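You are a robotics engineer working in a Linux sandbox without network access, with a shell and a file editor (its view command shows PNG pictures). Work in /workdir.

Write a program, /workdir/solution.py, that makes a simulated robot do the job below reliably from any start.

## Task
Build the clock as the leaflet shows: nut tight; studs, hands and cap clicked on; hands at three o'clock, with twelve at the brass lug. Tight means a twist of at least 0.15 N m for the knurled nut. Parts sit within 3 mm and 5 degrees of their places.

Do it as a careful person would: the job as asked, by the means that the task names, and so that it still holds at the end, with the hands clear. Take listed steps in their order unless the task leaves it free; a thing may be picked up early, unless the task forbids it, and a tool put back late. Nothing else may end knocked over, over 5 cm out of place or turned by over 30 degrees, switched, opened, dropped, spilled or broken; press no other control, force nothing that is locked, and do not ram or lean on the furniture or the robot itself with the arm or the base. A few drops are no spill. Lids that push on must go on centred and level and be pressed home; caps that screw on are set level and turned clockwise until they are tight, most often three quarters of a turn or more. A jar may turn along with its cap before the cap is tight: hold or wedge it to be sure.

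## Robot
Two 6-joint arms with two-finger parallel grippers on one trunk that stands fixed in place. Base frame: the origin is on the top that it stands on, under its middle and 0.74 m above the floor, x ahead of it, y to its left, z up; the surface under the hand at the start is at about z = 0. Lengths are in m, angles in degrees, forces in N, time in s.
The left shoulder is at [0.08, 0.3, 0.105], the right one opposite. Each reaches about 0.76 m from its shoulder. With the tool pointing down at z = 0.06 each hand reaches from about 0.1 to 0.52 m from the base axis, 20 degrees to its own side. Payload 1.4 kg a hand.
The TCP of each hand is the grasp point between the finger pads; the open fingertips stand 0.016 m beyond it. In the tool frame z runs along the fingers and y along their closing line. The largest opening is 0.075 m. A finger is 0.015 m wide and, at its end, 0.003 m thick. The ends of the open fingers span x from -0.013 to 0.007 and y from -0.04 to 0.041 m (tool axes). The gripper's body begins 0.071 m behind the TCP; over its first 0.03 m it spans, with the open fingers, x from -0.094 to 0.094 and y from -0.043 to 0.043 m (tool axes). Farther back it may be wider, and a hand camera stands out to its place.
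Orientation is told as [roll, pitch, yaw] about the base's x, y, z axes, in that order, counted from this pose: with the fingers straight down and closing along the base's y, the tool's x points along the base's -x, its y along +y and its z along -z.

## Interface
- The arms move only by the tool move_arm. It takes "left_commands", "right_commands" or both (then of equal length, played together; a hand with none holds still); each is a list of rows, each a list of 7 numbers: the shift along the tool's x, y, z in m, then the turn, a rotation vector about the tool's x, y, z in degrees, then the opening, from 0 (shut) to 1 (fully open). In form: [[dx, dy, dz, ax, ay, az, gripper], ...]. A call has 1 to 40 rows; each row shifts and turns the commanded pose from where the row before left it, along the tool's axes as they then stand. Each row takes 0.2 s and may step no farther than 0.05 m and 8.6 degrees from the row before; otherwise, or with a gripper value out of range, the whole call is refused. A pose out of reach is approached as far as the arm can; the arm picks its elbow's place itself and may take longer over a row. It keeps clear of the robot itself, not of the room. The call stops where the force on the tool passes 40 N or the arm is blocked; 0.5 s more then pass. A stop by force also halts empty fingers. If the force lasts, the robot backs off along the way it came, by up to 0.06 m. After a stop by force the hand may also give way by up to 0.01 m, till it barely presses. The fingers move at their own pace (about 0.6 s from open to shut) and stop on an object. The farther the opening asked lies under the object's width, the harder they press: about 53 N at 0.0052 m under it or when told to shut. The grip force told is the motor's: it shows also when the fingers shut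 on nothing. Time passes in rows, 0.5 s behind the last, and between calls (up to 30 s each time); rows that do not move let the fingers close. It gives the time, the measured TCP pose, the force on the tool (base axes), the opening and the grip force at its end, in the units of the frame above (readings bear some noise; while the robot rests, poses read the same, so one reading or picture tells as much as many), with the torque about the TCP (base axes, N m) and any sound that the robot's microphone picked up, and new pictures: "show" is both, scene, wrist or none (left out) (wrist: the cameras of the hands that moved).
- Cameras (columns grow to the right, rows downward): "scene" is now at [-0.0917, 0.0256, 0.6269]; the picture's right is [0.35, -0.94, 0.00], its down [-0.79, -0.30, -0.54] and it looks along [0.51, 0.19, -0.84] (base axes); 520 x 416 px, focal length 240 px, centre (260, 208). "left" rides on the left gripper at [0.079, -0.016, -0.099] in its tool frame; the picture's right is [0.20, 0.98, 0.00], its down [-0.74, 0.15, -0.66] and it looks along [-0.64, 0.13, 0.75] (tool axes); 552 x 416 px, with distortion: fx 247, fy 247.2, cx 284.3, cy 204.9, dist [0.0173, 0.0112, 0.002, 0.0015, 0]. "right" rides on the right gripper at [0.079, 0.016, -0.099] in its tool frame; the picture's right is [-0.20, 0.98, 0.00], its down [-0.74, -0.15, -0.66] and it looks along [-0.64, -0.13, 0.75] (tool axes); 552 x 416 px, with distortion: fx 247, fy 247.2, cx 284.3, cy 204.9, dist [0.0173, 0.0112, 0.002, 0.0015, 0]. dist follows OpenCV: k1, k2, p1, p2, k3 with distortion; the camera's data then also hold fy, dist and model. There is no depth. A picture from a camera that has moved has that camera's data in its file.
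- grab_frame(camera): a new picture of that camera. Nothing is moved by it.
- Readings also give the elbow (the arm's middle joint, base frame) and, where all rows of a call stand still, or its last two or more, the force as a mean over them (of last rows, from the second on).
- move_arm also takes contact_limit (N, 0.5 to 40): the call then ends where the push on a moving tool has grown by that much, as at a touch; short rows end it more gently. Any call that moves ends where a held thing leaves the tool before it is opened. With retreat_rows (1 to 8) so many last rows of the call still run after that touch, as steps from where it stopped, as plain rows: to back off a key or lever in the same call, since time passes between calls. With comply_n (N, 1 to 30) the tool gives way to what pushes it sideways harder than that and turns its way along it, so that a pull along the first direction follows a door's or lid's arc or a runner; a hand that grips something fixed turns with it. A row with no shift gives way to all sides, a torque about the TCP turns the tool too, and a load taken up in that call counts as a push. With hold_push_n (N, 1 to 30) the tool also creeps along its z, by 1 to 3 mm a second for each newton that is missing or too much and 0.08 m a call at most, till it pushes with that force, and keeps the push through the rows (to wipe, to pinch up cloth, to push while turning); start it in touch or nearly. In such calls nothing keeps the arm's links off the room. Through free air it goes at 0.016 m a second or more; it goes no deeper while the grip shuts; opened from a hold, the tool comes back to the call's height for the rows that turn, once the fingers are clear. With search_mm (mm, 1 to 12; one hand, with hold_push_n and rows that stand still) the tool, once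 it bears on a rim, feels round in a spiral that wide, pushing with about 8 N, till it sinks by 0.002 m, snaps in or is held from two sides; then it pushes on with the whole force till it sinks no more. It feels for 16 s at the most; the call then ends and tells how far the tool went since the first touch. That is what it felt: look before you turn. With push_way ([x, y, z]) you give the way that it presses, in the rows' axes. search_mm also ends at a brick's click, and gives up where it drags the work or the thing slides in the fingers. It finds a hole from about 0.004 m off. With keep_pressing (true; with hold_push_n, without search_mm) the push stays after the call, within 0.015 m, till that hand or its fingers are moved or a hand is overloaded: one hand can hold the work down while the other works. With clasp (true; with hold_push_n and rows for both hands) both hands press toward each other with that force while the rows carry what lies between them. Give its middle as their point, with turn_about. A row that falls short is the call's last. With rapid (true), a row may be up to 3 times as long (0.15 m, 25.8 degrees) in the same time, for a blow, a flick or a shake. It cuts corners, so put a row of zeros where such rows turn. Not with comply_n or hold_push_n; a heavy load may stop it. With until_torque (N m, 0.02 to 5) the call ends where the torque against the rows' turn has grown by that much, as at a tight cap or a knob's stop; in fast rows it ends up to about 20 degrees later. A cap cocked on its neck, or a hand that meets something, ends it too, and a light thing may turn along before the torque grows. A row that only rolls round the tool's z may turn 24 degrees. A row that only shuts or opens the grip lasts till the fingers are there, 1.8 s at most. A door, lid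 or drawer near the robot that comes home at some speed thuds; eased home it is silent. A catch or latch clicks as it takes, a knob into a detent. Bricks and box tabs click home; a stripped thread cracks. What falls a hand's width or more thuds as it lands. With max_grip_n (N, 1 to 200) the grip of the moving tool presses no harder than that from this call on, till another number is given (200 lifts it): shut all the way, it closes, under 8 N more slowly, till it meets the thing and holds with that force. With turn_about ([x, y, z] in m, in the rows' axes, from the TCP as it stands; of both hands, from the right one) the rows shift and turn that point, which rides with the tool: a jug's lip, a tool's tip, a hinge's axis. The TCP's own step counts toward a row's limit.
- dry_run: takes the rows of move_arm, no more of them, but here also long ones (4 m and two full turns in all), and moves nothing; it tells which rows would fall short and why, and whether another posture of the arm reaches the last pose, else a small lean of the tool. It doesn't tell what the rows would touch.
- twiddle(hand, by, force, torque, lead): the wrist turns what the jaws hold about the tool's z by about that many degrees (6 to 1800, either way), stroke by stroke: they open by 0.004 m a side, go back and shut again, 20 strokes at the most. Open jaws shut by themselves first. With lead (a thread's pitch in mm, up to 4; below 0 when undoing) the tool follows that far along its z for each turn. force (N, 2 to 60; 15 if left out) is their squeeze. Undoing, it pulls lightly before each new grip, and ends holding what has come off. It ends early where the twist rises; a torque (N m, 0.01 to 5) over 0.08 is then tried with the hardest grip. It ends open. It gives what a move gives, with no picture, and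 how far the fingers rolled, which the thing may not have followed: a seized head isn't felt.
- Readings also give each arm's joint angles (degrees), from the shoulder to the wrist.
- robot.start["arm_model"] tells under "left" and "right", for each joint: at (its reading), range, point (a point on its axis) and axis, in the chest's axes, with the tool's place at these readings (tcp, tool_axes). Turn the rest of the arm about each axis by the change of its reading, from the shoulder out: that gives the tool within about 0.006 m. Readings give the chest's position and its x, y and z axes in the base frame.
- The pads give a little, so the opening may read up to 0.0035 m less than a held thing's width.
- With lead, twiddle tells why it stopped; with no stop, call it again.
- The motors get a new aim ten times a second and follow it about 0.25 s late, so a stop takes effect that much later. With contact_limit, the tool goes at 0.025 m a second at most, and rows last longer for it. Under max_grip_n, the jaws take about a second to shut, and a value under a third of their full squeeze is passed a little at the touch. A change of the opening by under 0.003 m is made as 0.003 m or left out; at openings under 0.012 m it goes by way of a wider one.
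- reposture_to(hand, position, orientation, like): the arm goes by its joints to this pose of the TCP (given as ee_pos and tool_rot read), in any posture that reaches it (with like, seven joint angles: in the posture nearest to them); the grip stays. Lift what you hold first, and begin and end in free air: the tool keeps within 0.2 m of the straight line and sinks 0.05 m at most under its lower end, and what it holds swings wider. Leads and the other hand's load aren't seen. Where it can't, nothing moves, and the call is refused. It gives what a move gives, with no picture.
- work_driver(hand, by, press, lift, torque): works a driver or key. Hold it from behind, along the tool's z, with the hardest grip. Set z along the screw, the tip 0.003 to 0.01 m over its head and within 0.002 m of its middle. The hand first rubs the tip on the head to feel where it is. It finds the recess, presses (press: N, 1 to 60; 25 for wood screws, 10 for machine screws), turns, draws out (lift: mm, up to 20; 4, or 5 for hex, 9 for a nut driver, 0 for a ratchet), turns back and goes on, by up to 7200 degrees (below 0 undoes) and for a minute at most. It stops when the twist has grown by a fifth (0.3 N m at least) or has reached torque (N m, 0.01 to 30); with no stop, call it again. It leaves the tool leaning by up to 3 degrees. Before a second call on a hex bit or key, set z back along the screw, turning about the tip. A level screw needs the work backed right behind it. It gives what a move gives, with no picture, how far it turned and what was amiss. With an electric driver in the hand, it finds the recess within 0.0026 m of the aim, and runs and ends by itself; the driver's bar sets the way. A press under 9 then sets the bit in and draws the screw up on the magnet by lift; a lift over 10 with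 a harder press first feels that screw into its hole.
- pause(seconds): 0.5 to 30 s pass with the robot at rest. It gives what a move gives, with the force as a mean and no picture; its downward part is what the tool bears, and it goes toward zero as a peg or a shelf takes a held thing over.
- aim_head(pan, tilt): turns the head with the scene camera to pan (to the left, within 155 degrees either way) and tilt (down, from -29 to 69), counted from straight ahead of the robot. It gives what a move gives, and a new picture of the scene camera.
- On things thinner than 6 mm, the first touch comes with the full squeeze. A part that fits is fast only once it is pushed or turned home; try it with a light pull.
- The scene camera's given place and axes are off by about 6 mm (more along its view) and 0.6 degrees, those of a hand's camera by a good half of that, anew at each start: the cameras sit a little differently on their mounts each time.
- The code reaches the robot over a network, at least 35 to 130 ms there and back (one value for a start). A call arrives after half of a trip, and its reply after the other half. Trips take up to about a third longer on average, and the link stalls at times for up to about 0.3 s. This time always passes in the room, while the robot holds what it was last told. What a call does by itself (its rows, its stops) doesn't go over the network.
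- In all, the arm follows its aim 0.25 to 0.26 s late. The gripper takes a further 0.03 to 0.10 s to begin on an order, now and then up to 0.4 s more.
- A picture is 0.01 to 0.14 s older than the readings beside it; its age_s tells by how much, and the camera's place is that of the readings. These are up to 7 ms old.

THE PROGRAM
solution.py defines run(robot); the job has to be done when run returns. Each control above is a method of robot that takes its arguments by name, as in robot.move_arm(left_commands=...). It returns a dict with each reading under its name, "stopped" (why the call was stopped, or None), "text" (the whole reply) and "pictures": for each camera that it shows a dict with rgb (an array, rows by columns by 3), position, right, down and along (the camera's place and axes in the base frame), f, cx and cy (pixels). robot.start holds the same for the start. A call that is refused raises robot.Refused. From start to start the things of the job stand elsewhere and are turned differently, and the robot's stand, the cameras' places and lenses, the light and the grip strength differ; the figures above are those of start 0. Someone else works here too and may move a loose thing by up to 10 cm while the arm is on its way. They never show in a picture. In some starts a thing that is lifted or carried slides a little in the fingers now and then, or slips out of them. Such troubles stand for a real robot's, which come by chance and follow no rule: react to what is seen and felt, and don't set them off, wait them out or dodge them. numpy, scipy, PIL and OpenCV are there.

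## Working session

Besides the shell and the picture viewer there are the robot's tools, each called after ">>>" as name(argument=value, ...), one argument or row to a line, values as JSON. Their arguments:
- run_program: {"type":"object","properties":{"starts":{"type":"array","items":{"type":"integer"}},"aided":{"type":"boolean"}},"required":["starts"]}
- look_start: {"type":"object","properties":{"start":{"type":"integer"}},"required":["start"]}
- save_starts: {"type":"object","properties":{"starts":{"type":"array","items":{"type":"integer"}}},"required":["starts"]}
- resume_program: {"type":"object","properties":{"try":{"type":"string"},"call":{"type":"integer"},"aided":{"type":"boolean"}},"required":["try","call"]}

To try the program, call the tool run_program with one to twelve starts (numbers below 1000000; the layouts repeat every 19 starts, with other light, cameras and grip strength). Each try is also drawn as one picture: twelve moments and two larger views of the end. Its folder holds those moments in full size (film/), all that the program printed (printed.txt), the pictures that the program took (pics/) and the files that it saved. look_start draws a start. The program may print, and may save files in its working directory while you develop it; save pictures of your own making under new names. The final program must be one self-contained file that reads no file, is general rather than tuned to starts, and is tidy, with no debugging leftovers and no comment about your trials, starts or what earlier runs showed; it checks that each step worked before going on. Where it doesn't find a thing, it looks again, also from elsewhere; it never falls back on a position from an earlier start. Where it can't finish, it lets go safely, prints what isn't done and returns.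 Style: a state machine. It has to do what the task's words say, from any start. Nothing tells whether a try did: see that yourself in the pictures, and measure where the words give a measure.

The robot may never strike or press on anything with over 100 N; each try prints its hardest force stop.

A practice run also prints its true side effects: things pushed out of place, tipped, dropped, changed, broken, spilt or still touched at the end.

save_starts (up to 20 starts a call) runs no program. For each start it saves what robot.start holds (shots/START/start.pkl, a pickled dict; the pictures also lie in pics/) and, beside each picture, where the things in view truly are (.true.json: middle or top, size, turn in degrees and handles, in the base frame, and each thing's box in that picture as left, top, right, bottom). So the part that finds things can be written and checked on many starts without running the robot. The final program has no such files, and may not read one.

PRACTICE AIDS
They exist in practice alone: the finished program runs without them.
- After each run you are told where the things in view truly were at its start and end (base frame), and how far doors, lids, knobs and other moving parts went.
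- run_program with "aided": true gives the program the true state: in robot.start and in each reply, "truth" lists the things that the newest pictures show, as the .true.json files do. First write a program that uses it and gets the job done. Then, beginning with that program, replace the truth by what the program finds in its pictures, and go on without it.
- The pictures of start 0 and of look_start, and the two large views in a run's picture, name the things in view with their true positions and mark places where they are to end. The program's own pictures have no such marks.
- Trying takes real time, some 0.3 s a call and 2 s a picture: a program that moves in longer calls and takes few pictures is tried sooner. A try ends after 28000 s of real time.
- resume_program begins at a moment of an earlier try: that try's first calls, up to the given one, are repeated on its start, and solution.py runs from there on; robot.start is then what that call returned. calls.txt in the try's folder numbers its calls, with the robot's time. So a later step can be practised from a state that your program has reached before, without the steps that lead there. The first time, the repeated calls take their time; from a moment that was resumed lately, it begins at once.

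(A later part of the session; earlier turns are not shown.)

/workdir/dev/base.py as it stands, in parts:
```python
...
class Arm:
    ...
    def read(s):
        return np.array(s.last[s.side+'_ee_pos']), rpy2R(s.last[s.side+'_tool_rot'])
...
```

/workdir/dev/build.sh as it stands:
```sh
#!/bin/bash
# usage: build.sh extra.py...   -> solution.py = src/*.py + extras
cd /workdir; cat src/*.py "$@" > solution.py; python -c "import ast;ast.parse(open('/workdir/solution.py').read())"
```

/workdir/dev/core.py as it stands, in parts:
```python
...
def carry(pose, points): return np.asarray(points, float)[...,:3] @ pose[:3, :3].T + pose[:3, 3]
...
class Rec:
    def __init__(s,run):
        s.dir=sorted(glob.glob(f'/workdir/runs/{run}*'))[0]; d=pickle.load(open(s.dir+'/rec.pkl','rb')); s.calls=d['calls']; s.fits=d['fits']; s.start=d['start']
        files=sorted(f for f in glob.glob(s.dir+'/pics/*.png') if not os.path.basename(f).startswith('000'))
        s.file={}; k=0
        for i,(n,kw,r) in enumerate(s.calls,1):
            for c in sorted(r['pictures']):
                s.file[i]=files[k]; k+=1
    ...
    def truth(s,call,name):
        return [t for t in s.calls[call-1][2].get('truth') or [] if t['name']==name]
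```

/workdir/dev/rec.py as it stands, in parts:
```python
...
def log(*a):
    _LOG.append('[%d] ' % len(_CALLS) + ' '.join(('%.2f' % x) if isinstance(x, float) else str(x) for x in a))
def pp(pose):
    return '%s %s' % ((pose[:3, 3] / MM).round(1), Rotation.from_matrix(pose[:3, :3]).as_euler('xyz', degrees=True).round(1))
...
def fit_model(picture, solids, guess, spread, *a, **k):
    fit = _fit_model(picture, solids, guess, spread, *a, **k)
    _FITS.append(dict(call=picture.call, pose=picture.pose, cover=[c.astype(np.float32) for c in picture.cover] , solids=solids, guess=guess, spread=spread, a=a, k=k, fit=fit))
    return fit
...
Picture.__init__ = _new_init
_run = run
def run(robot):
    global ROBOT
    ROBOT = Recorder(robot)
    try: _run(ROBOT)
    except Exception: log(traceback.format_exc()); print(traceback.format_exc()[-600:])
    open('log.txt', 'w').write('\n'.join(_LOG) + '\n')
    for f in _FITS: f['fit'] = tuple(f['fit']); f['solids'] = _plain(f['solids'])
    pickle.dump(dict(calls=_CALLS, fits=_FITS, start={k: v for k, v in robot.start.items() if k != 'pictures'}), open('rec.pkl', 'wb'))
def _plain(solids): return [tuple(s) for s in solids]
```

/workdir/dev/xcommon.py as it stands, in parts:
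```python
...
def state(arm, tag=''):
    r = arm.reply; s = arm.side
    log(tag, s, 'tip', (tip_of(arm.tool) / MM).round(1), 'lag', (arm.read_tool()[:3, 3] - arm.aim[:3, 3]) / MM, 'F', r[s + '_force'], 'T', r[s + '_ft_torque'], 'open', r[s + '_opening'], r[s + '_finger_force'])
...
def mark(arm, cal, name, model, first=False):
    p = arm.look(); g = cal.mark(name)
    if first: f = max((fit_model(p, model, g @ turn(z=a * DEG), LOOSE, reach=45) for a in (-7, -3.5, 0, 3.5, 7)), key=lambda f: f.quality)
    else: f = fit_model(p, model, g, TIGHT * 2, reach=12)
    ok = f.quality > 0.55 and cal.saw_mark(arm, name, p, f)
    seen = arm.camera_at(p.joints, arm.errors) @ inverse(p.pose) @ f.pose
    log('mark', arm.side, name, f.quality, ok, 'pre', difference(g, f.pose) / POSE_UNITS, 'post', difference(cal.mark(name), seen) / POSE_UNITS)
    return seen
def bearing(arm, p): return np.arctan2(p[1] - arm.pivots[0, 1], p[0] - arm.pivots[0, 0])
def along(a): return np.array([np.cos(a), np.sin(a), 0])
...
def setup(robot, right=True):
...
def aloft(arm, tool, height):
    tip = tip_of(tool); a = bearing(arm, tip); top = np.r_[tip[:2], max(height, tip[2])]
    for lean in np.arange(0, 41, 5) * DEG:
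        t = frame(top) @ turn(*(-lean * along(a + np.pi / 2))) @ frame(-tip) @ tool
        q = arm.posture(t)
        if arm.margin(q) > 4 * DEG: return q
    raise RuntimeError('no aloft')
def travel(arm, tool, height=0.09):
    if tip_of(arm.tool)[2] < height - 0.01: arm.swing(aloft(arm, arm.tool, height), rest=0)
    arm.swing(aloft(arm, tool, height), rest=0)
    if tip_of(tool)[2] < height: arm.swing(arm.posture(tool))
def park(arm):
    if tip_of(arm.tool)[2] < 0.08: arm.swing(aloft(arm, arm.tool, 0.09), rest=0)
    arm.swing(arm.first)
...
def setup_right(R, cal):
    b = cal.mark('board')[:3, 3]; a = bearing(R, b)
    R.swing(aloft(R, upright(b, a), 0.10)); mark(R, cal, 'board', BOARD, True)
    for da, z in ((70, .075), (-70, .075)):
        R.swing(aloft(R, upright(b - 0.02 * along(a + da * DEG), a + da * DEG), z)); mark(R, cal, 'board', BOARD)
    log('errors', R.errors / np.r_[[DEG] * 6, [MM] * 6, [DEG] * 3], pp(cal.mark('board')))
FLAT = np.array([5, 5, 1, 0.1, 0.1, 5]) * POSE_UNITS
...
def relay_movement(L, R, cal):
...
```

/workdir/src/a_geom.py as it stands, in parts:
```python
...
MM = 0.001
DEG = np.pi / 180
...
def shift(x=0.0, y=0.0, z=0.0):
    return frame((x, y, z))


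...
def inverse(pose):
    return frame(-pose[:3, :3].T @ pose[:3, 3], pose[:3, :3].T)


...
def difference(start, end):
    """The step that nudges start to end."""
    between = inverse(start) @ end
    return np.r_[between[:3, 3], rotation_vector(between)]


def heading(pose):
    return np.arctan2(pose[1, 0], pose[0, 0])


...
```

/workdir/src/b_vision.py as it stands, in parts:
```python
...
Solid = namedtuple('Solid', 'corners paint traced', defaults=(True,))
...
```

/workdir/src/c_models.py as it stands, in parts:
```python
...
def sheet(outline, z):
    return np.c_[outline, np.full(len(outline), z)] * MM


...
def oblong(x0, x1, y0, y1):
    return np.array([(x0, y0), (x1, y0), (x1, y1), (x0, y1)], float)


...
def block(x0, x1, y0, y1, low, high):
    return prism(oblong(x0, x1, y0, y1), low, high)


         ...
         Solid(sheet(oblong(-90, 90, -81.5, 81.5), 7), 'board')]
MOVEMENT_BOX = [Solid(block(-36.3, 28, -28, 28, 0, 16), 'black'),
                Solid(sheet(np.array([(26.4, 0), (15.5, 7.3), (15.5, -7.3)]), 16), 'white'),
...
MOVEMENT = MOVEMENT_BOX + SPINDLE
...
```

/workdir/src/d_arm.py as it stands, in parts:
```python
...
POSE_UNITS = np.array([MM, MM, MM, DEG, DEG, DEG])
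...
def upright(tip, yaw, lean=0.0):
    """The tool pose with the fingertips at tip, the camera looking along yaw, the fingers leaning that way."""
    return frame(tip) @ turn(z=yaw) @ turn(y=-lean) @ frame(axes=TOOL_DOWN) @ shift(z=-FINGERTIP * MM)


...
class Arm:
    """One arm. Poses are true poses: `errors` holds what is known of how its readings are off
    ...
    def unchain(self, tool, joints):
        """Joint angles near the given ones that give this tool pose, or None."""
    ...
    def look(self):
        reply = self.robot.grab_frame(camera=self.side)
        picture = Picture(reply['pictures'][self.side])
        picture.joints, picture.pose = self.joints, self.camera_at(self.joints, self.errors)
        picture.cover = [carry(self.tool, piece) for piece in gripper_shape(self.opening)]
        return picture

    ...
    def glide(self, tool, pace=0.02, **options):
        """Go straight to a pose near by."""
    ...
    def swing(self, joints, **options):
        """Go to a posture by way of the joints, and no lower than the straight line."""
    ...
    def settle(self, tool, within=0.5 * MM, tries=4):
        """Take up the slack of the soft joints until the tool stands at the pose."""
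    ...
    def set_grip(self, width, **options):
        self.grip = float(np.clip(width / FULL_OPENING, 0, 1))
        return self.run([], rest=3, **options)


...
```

View /workdir/pics/a.png

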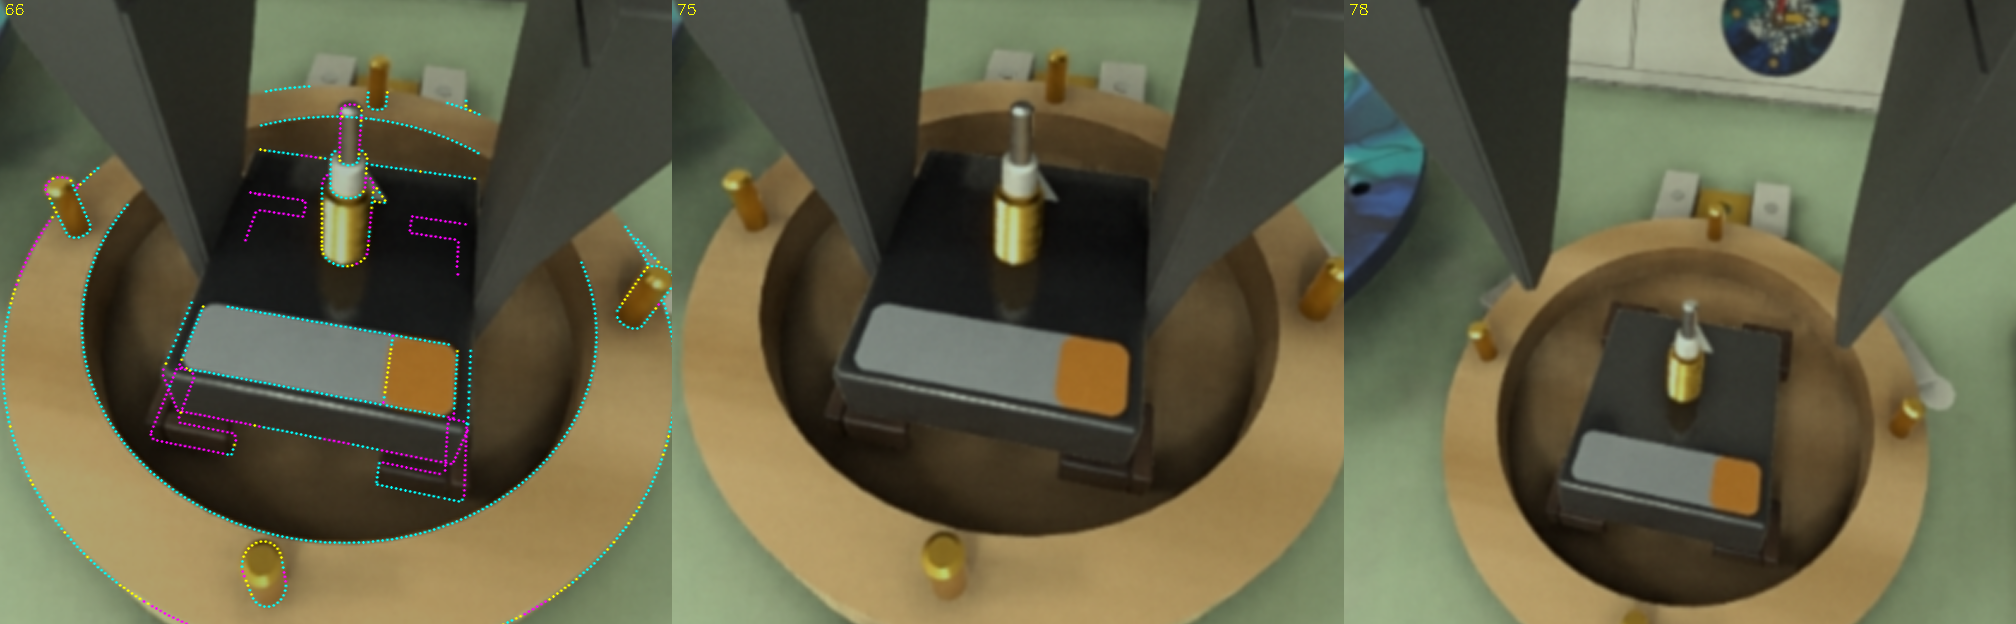

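```bash
cd /workdir; python - <<'EOF'
s=open('dev/rec.py').read()
s=s.replace("_run = run\n","""_MOVES = []
_arm_run = Arm.run
def _new_run(self, aims, *a, **k):
    before = self.joints; ok = _arm_run(self, aims, *a, **k)
    _MOVES.append(dict(call=len(_CALLS), side=self.side, before=before, joints=self.joints, aim=self.unchain(self.aim, self.joints), ok=ok, k=k, tool=self.tool))
    return ok
Arm.run = _new_run
_run = run
""").replace("fits=_FITS,","fits=_FITS, moves=_MOVES,")
open('dev/rec.py','w').write(s)
s=open('dev/core.py').read()
s=s.replace("s.start=d['start']","s.start=d['start']; s.moves=d.get('moves')")
open('dev/core.py','w').write(s)
s=open('src/c_models.py').read()
s=s.replace("MOVEMENT_BOX = [Solid(block(-36.3, 28, -28, 28, 0, 16), 'black'),","MOVEMENT_BOX = [Solid(block(-36, 28, -28, 28, 0, 16), 'black', False), Solid(sheet(oblong(-36, 28, -28, 28), 16), 'black'),")
open('src/c_models.py','w').write(s)
EOF
cat > dev/x1.py <<'EOF'
def run(robot):
    L, R, cal = setup(robot)
    park(L); setup_right(R, cal); m = relay_movement(L, R, cal)
    yaw = heading(m); a = bearing(L, m[:3, 3])
    for y in (a - 80 * DEG, a, a + 80 * DEG, yaw):
        L.swing(aloft(L, upright(m[:3, 3] - 0.015 * along(y), y), 0.065))
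        p = L.look(); f = fit_model(p, MOVEMENT, m, FLAT * [1, 1, .3, 1, 1, 1], reach=20)
        log('movement', f.quality, pp(f.pose), truth('clock movement'))
    m = f.pose
    t = upright(carry(m, (-0.004, 0, 0.005)), heading(m)); L.glide(t); L.settle(t); state(L)
    p = L.look(); f = fit_model(p, MOVEMENT, m, FLAT * [1, 1, .3, 1, 1, 1], reach=5)
    L.set_grip(0); state(L, 'grip')
    p = L.look(); f = fit_model(p, MOVEMENT, m, FLAT * [1, 1, .3, 1, 1, 1], reach=5); m = f.pose
    g = inverse(L.tool) @ m
    L.glide(shift(z=0.05) @ L.tool); state(L, 'lifted')
    p = L.look(); f = fit_model(p, MOVEMENT, L.tool @ g, FLAT * [1, 1, .3, 1, 1, 1], reach=6); log('held', f.quality, difference(L.tool @ g, f.pose) / POSE_UNITS, pp(f.pose), truth('clock movement'))
    seat = cal.mark('case') @ shift(z=0.010)
    travel(L, shift(z=0.03) @ seat @ inverse(g), 0.07)
    for dx, dy in ((0, 0), (-4, 0), (-2, 0), (2, 0), (4, 0), (0, 2), (0, -2), (0, -4), (0, 0)):
        t = shift(z=0.014) @ seat @ shift(dx * MM, dy * MM) @ inverse(g); L.glide(t); L.settle(t)
        before = pp(inverse(seat) @ L.tool @ g)
        L.glide(shift(z=-0.022) @ t, pace=0.004); L.look()
        log(dx, dy, before, '->', pp(inverse(seat) @ L.tool @ g), L.reply['left_force'], truth('clock movement'))
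    L.set_grip(0.068); L.glide(shift(z=0.07) @ L.tool)
    p = L.look(); log(truth('clock movement'), truth('clock case'))
EOF
dev/build.sh dev/xcommon.py dev/x1.py dev/rec.py
```

```text
(no output)
```

>>> run_program(
  starts=[11,15],
  aided=true,
)

```text
start 11: the program ran to its end; ended at 168 s after 119 calls; force stops 0; side effects: none; picture: runs/007_start11/film.png
truly, at the start (base frame, m): clock movement middle [0.5, 0.004, 0.027], turned 25.0 degrees; poured clock face middle [0.387, 0.367, 0.034], turned -99.0 degrees; washer middle [0.354, -0.009, 0.018], turned -71.0 degrees; hour hand middle [0.318, -0.029, 0.019], turned -71.0 degrees; minute hand middle [0.308, -0.12, 0.019], turned 19.0 degrees; centre cap middle [0.393, -0.122, 0.021], turned -71.0 degrees; drying puck middle [0.387, 0.367, 0.015], turned -119.0 degrees; clock case middle [0.357, 0.15, 0.021], turned -90.0 degrees; long frame rail middle [0.332, 0.505, 0.011], turned 0.0 degrees; peg board middle [0.318, -0.085, 0.01], turned -71.0 degrees; short frame rail middle [0.332, 0.554, 0.011], turned 0.0 degrees; long frame rail middle [0.332, 0.603, 0.011], turned 0.0 degrees; clock leaflet middle [0.67, 0.08, 0.133], turned -93.0 degrees; short frame rail middle [0.332, 0.652, 0.011], turned 0.0 degrees
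truly, at the end (base frame, m): clock movement middle [0.333, 0.153, 0.041], turned -90.0 degrees; poured clock face middle [0.387, 0.367, 0.034], turned -99.0 degrees; washer middle [0.354, -0.009, 0.018], turned -71.0 degrees; knurled nut middle [0.373, -0.066, 0.019], turned -71.0 degrees; hour hand middle [0.318, -0.029, 0.019], turned -71.0 degrees; minute hand middle [0.308, -0.12, 0.019], turned 19.0 degrees; centre cap middle [0.393, -0.122, 0.021], turned -71.0 degrees; clock case middle [0.357, 0.15, 0.021], turned -90.0 degrees; peg board middle [0.318, -0.085, 0.01], turned -71.0 degrees; clock leaflet middle [0.67, 0.08, 0.133], turned -93.0 degrees; long frame rail middle [0.332, 0.505, 0.011], turned 0.0 degrees; short frame rail middle [0.332, 0.554, 0.011], turned 0.0 degrees

start 15: the program ran to its end; ended at 161 s after 114 calls; force stops 0; side effects: none; picture: runs/007_start15/film.png
truly, at the start (base frame, m): clock movement middle [0.163, -0.226, 0.027], turned 16.0 degrees; poured clock face middle [0.283, 0.364, 0.034], turned -103.0 degrees; washer middle [0.329, -0.009, 0.018], turned -102.0 degrees; knurled nut middle [0.317, -0.068, 0.019], turned -102.0 degrees; hour hand middle [0.289, -0.008, 0.019], turned -102.0 degrees; minute hand middle [0.233, -0.081, 0.019], turned -12.0 degrees; clock case middle [0.307, 0.15, 0.021], turned -90.0 degrees; long frame rail middle [0.282, 0.505, 0.011], turned 0.0 degrees; clock leaflet middle [0.563, 0.092, 0.133], turned -81.0 degrees; short frame rail middle [0.282, 0.554, 0.011], turned 0.0 degrees; peg board middle [0.26, -0.056, 0.01], turned -102.0 degrees; long frame rail middle [0.282, 0.603, 0.011], turned 0.0 degrees; short frame rail middle [0.282, 0.652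, 0.011], turned 0.0 degrees
truly, at the end (base frame, m): clock movement middle [0.163, -0.226, 0.027], turned 16.0 degrees; poured clock face middle [0.283, 0.364, 0.034], turned -103.0 degrees; washer middle [0.329, -0.009, 0.018], turned -102.0 degrees; knurled nut middle [0.317, -0.068, 0.019], turned -102.0 degrees; hour hand middle [0.289, -0.008, 0.019], turned -102.0 degrees; minute hand middle [0.233, -0.081, 0.019], turned -12.0 degrees; clock case middle [0.306, 0.148, 0.021], turned -89.0 degrees; peg board middle [0.26, -0.056, 0.01], turned -102.0 degrees; clock leaflet middle [0.563, 0.092, 0.133], turned -81.0 degrees; long frame rail middle [0.282, 0.505, 0.011], turned 0.0 degrees; short frame rail middle [0.282, 0.554, 0.011], turned 0.0 degrees
```

```bash
cd /workdir; ls; ls runs; cat dev/x1.py; cat dev/xcommon.py; cat dev/rec.py
```

```text
dev
pics
runs
shots
solution.py
src
start0
002_start7
003_start0
004_start0
005_start0
005_start1
005_start13
005_start3
005_start7
005_start9
006_start13
007_start11
007_start15
def run(robot):
    L, R, cal = setup(robot)
    park(L); setup_right(R, cal); m = relay_movement(L, R, cal)
    yaw = heading(m); a = bearing(L, m[:3, 3])
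    for y in (a - 80 * DEG, a, a + 80 * DEG, yaw):
        L.swing(aloft(L, upright(m[:3, 3] - 0.015 * along(y), y), 0.065))
        p = L.look(); f = fit_model(p, MOVEMENT, m, FLAT * [1, 1, .3, 1, 1, 1], reach=20)
        log('movement', f.quality, pp(f.pose), truth('clock movement'))
    m = f.pose
    t = upright(carry(m, (-0.004, 0, 0.005)), heading(m)); L.glide(t); L.settle(t); state(L)
    p = L.look(); f = fit_model(p, MOVEMENT, m, FLAT * [1, 1, .3, 1, 1, 1], reach=5)
    L.set_grip(0); state(L, 'grip')
    p = L.look(); f = fit_model(p, MOVEMENT, m, FLAT * [1, 1, .3, 1, 1, 1], reach=5); m = f.pose
    g = inverse(L.tool) @ m
    L.glide(shift(z=0.05) @ L.tool); state(L, 'lifted')
    p = L.look(); f = fit_model(p, MOVEMENT, L.tool @ g, FLAT * [1, 1, .3, 1, 1, 1], reach=6); log('held', f.quality, difference(L.tool @ g, f.pose) / POSE_UNITS, pp(f.pose), truth('clock movement'))
    seat = cal.mark('case') @ shift(z=0.010)
    travel(L, shift(z=0.03) @ seat @ inverse(g), 0.07)
    for dx, dy in ((0, 0), (-4, 0), (-2, 0), (2, 0), (4, 0), (0, 2), (0, -2), (0, -4), (0, 0)):
        t = shift(z=0.014) @ seat @ shift(dx * MM, dy * MM) @ inverse(g); L.glide(t); L.settle(t)
        before = pp(inverse(seat) @ L.tool @ g)
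        L.glide(shift(z=-0.022) @ t, pace=0.004); L.look()
        log(dx, dy, before, '->', pp(inverse(seat) @ L.tool @ g), L.reply['left_force'], truth('clock movement'))
    L.set_grip(0.068); L.glide(shift(z=0.07) @ L.tool)
    p = L.look(); log(truth('clock movement'), truth('clock case'))

def true_pose(name, i=0):
    t = ROBOT.truth[name][i]
    return frame(np.r_[t['centre'][:2], t['foot_top_z'][0]]) @ turn(z=t['yaw'] * DEG)
def truth(name):
    return [(t['centre'], t['yaw'], t['tilt'], t['foot_top_z']) for t in ROBOT.truth[name]]
LOOSE = np.array([10, 10, 6, 2, 2, 3]) * POSE_UNITS
TIGHT = np.array([3, 3, 1.5, 0.4, 0.4, 1]) * POSE_UNITS
def state(arm, tag=''):
    r = arm.reply; s = arm.side
    log(tag, s, 'tip', (tip_of(arm.tool) / MM).round(1), 'lag', (arm.read_tool()[:3, 3] - arm.aim[:3, 3]) / MM, 'F', r[s + '_force'], 'T', r[s + '_ft_torque'], 'open', r[s + '_opening'], r[s + '_finger_force'])
def go(arm, tool):
    q = arm.posture(tool)
    if arm.margin(q) < 1 * DEG: raise RuntimeError('unreachable ' + pp(tool))
    arm.swing(q)
def fingers(arm, cal):
    p = arm.look(); p.cover = [carry(arm.tool, x) for x in gripper_shape(arm.opening, False)]
    f = fit_model(p, fingertips(arm.opening), arm.tool, np.array([4, 4, 4, .05, .05, .05]) * POSE_UNITS, reach=16)
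    ok = f.quality > 0.75 and cal.saw_fingers(arm, p, f)
    log('fingers', arm.side, f.quality, ok, arm.errors[9:12] / MM)
def mark(arm, cal, name, model, first=False):
    p = arm.look(); g = cal.mark(name)
    if first: f = max((fit_model(p, model, g @ turn(z=a * DEG), LOOSE, reach=45) for a in (-7, -3.5, 0, 3.5, 7)), key=lambda f: f.quality)
    else: f = fit_model(p, model, g, TIGHT * 2, reach=12)
    ok = f.quality > 0.55 and cal.saw_mark(arm, name, p, f)
    seen = arm.camera_at(p.joints, arm.errors) @ inverse(p.pose) @ f.pose
    log('mark', arm.side, name, f.quality, ok, 'pre', difference(g, f.pose) / POSE_UNITS, 'post', difference(cal.mark(name), seen) / POSE_UNITS)
    return seen
def bearing(arm, p): return np.arctan2(p[1] - arm.pivots[0, 1], p[0] - arm.pivots[0, 0])
def along(a): return np.array([np.cos(a), np.sin(a), 0])
UP = np.array([0, 0, 1.0])
def setup(robot, right=True):
    L, R = Arm(robot, 'left'), Arm(robot, 'right'); cal = Calibration([L, R])
    fingers(L, cal); fingers(R, cal)
    cal.add_mark('case', true_pose('clock case') @ turn(z=90 * DEG) @ shift(-0.02)); cal.add_mark('board', true_pose('peg board'))
    c = cal.mark('case')[:3, 3]; a = bearing(L, c)
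    go(L, upright(c + 0.10 * UP, a)); mark(L, cal, 'case', CASE, True)
    for da, z in ((70, .08), (-70, .08), (0, 0.06)):
        go(L, upright(c + z * UP - 0.02 * along(a + da * DEG), a + da * DEG)); mark(L, cal, 'case', CASE)
    go(L, upright(c + 0.09 * UP, a)); fingers(L, cal)
    log('errors', L.errors / np.r_[[DEG] * 6, [MM] * 6, [DEG] * 3], pp(cal.mark('case')))
    return L, R, cal
def aloft(arm, tool, height):
    tip = tip_of(tool); a = bearing(arm, tip); top = np.r_[tip[:2], max(height, tip[2])]
    for lean in np.arange(0, 41, 5) * DEG:
        t = frame(top) @ turn(*(-lean * along(a + np.pi / 2))) @ frame(-tip) @ tool
        q = arm.posture(t)
        if arm.margin(q) > 4 * DEG: return q
    raise RuntimeError('no aloft')
def travel(arm, tool, height=0.09):
    if tip_of(arm.tool)[2] < height - 0.01: arm.swing(aloft(arm, arm.tool, height), rest=0)
    arm.swing(aloft(arm, tool, height), rest=0)
    if tip_of(tool)[2] < height: arm.swing(arm.posture(tool))
def park(arm):
    if tip_of(arm.tool)[2] < 0.08: arm.swing(aloft(arm, arm.tool, 0.09), rest=0)
    arm.swing(arm.first)
def feasible(arm, tool, rise=0.035):
    return min(arm.margin(arm.posture(tool)), arm.margin(arm.posture(shift(z=rise) @ tool)))
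def setup_right(R, cal):
    b = cal.mark('board')[:3, 3]; a = bearing(R, b)
    R.swing(aloft(R, upright(b, a), 0.10)); mark(R, cal, 'board', BOARD, True)
    for da, z in ((70, .075), (-70, .075)):
        R.swing(aloft(R, upright(b - 0.02 * along(a + da * DEG), a + da * DEG), z)); mark(R, cal, 'board', BOARD)
    log('errors', R.errors / np.r_[[DEG] * 6, [MM] * 6, [DEG] * 3], pp(cal.mark('board')))
FLAT = np.array([5, 5, 1, 0.1, 0.1, 5]) * POSE_UNITS
def relay_spot(cal):
    X, Y = np.meshgrid(np.arange(0.12, 0.45, 0.005), np.arange(-0.2, 0.2, 0.005)); P = np.stack([X, Y, 0 * X], -1)
    b = carry(inverse(cal.mark('board')), P); c = carry(inverse(cal.mark('case')), P); f = true_pose('poured clock face')[:3, 3]
    cl = np.minimum.reduce([np.hypot(np.maximum(abs(b[..., 0]) - .09, 0), np.maximum(abs(b[..., 1]) - .082, 0)), np.hypot(c[..., 0], c[..., 1]) - .085, np.hypot(c[..., 0] - .09, c[..., 1]) - .035, np.hypot(X - f[0], Y - f[1]) - .09])
    ok = (np.hypot(X - .06, Y - .3) < .41) & (np.hypot(X - .06, Y + .3) < .44)
    k = np.where(ok, np.minimum(cl, 0.07) + 0.15 * np.minimum(np.hypot(X, Y), 0.25), -1); j = np.unravel_index(k.argmax(), k.shape)
    log('spot', P[j], cl[j]); return P[j]
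def relay_movement(L, R, cal):
    m = true_pose('clock movement') @ turn(z=90 * DEG) @ shift(0.004); spot = relay_spot(cal)
    best = None
    for lean in (0, 10, 20, 28):
        for roll in sorted(range(-90, 91, 15), key=abs):
            g = upright((0, 0, 0.021), bearing(R, m[:3, 3]) + roll * DEG - heading(m), lean * DEG)
            if feasible(R, m @ g) < 5 * DEG: continue
            for h in (0, -30, 20, -60, -90, -120):
                put = frame(spot) @ turn(z=h * DEG)
                if feasible(R, put @ g) > 8 * DEG and feasible(L, upright(spot, h * DEG)) > 8 * DEG: best = g, put; break
            if best: break
        if best: break
    log('plan', lean, roll, h); g, put = best
    R.grip = 1.0; travel(R, shift(z=0.04) @ m @ g)
    p = R.look(); f = fit_model(p, MOVEMENT, m, LOOSE / 2, reach=25); log('movement', f.quality, pp(f.pose), truth('clock movement')); m = f.pose
    R.grip = 0.4; R.glide(m @ g); R.settle(m @ g, 0.001); R.set_grip(0); state(R, 'grip')
    R.glide(shift(z=0.03) @ m @ g); travel(R, shift(z=0.02) @ put @ g); R.look(); log(truth('clock movement'))
    R.glide(shift(z=-0.01) @ put @ g, pace=0.004, contact_limit=4); state(R, 'touch')
    R.set_grip(0.035); R.glide(shift(z=0.04) @ put @ g); R.look(); log(pp(put), truth('clock movement')); park(R)
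    return put

# ---- development recorder
import pickle, traceback
np.set_printoptions(suppress=True, linewidth=200, precision=2)
_LOG, _CALLS, _FITS = [], [], []
def log(*a):
    _LOG.append('[%d] ' % len(_CALLS) + ' '.join(('%.2f' % x) if isinstance(x, float) else str(x) for x in a))
def pp(pose):
    return '%s %s' % ((pose[:3, 3] / MM).round(1), Rotation.from_matrix(pose[:3, :3]).as_euler('xyz', degrees=True).round(1))
class Recorder:
    def __init__(self, robot):
        self._r = robot; self.start = robot.start; self.Refused = robot.Refused; self.truth = {}; self._see(robot.start)
    def _see(self, reply):
        names = {}
        for t in reply.get('truth') or []: names.setdefault(t['name'], []).append(t)
        self.truth.update(names)
    def __getattr__(self, name):
        def call(**kw):
            reply = getattr(self._r, name)(**kw); self._see(reply)
            slim = {k: v for k, v in reply.items() if k != 'pictures'}
            slim['pictures'] = {c: {k: v for k, v in p.items() if k != 'rgb'} for c, p in (reply.get('pictures') or {}).items()}
            _CALLS.append((name, kw, slim))
            extra = [l for l in reply.get('text', '').split('\n') if l and not l.startswith(('time_s', 'left_', 'right_', 'chest', 'head pan', 'stopped: None', 'left joints allow', 'right joints allow'))]
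            if extra and name != 'grab_frame': log('  ~', name, ' | '.join(extra)[:400])
            return reply
        return call
_fit_model = fit_model
def fit_model(picture, solids, guess, spread, *a, **k):
    fit = _fit_model(picture, solids, guess, spread, *a, **k)
    _FITS.append(dict(call=picture.call, pose=picture.pose, cover=[c.astype(np.float32) for c in picture.cover] , solids=solids, guess=guess, spread=spread, a=a, k=k, fit=fit))
    return fit
_init = Picture.__init__
def _new_init(self, data):
    _init(self, data); self.call = len(_CALLS)
Picture.__init__ = _new_init
_MOVES = []
_arm_run = Arm.run
def _new_run(self, aims, *a, **k):
    before = self.joints; ok = _arm_run(self, aims, *a, **k)
    _MOVES.append(dict(call=len(_CALLS), side=self.side, before=before, joints=self.joints, aim=self.unchain(self.aim, self.joints), ok=ok, k=k, tool=self.tool))
    return ok
Arm.run = _new_run
_run = run
def run(robot):
    global ROBOT
    ROBOT = Recorder(robot)
    try: _run(ROBOT)
    except Exception: log(traceback.format_exc()); print(traceback.format_exc()[-600:])
    open('log.txt', 'w').write('\n'.join(_LOG) + '\n')
    for f in _FITS: f['fit'] = tuple(f['fit']); f['solids'] = _plain(f['solids'])
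    pickle.dump(dict(calls=_CALLS, fits=_FITS, moves=_MOVES, start={k: v for k, v in robot.start.items() if k != 'pictures'}), open('rec.pkl', 'wb'))
def _plain(solids): return [tuple(s) for s in solids]
```

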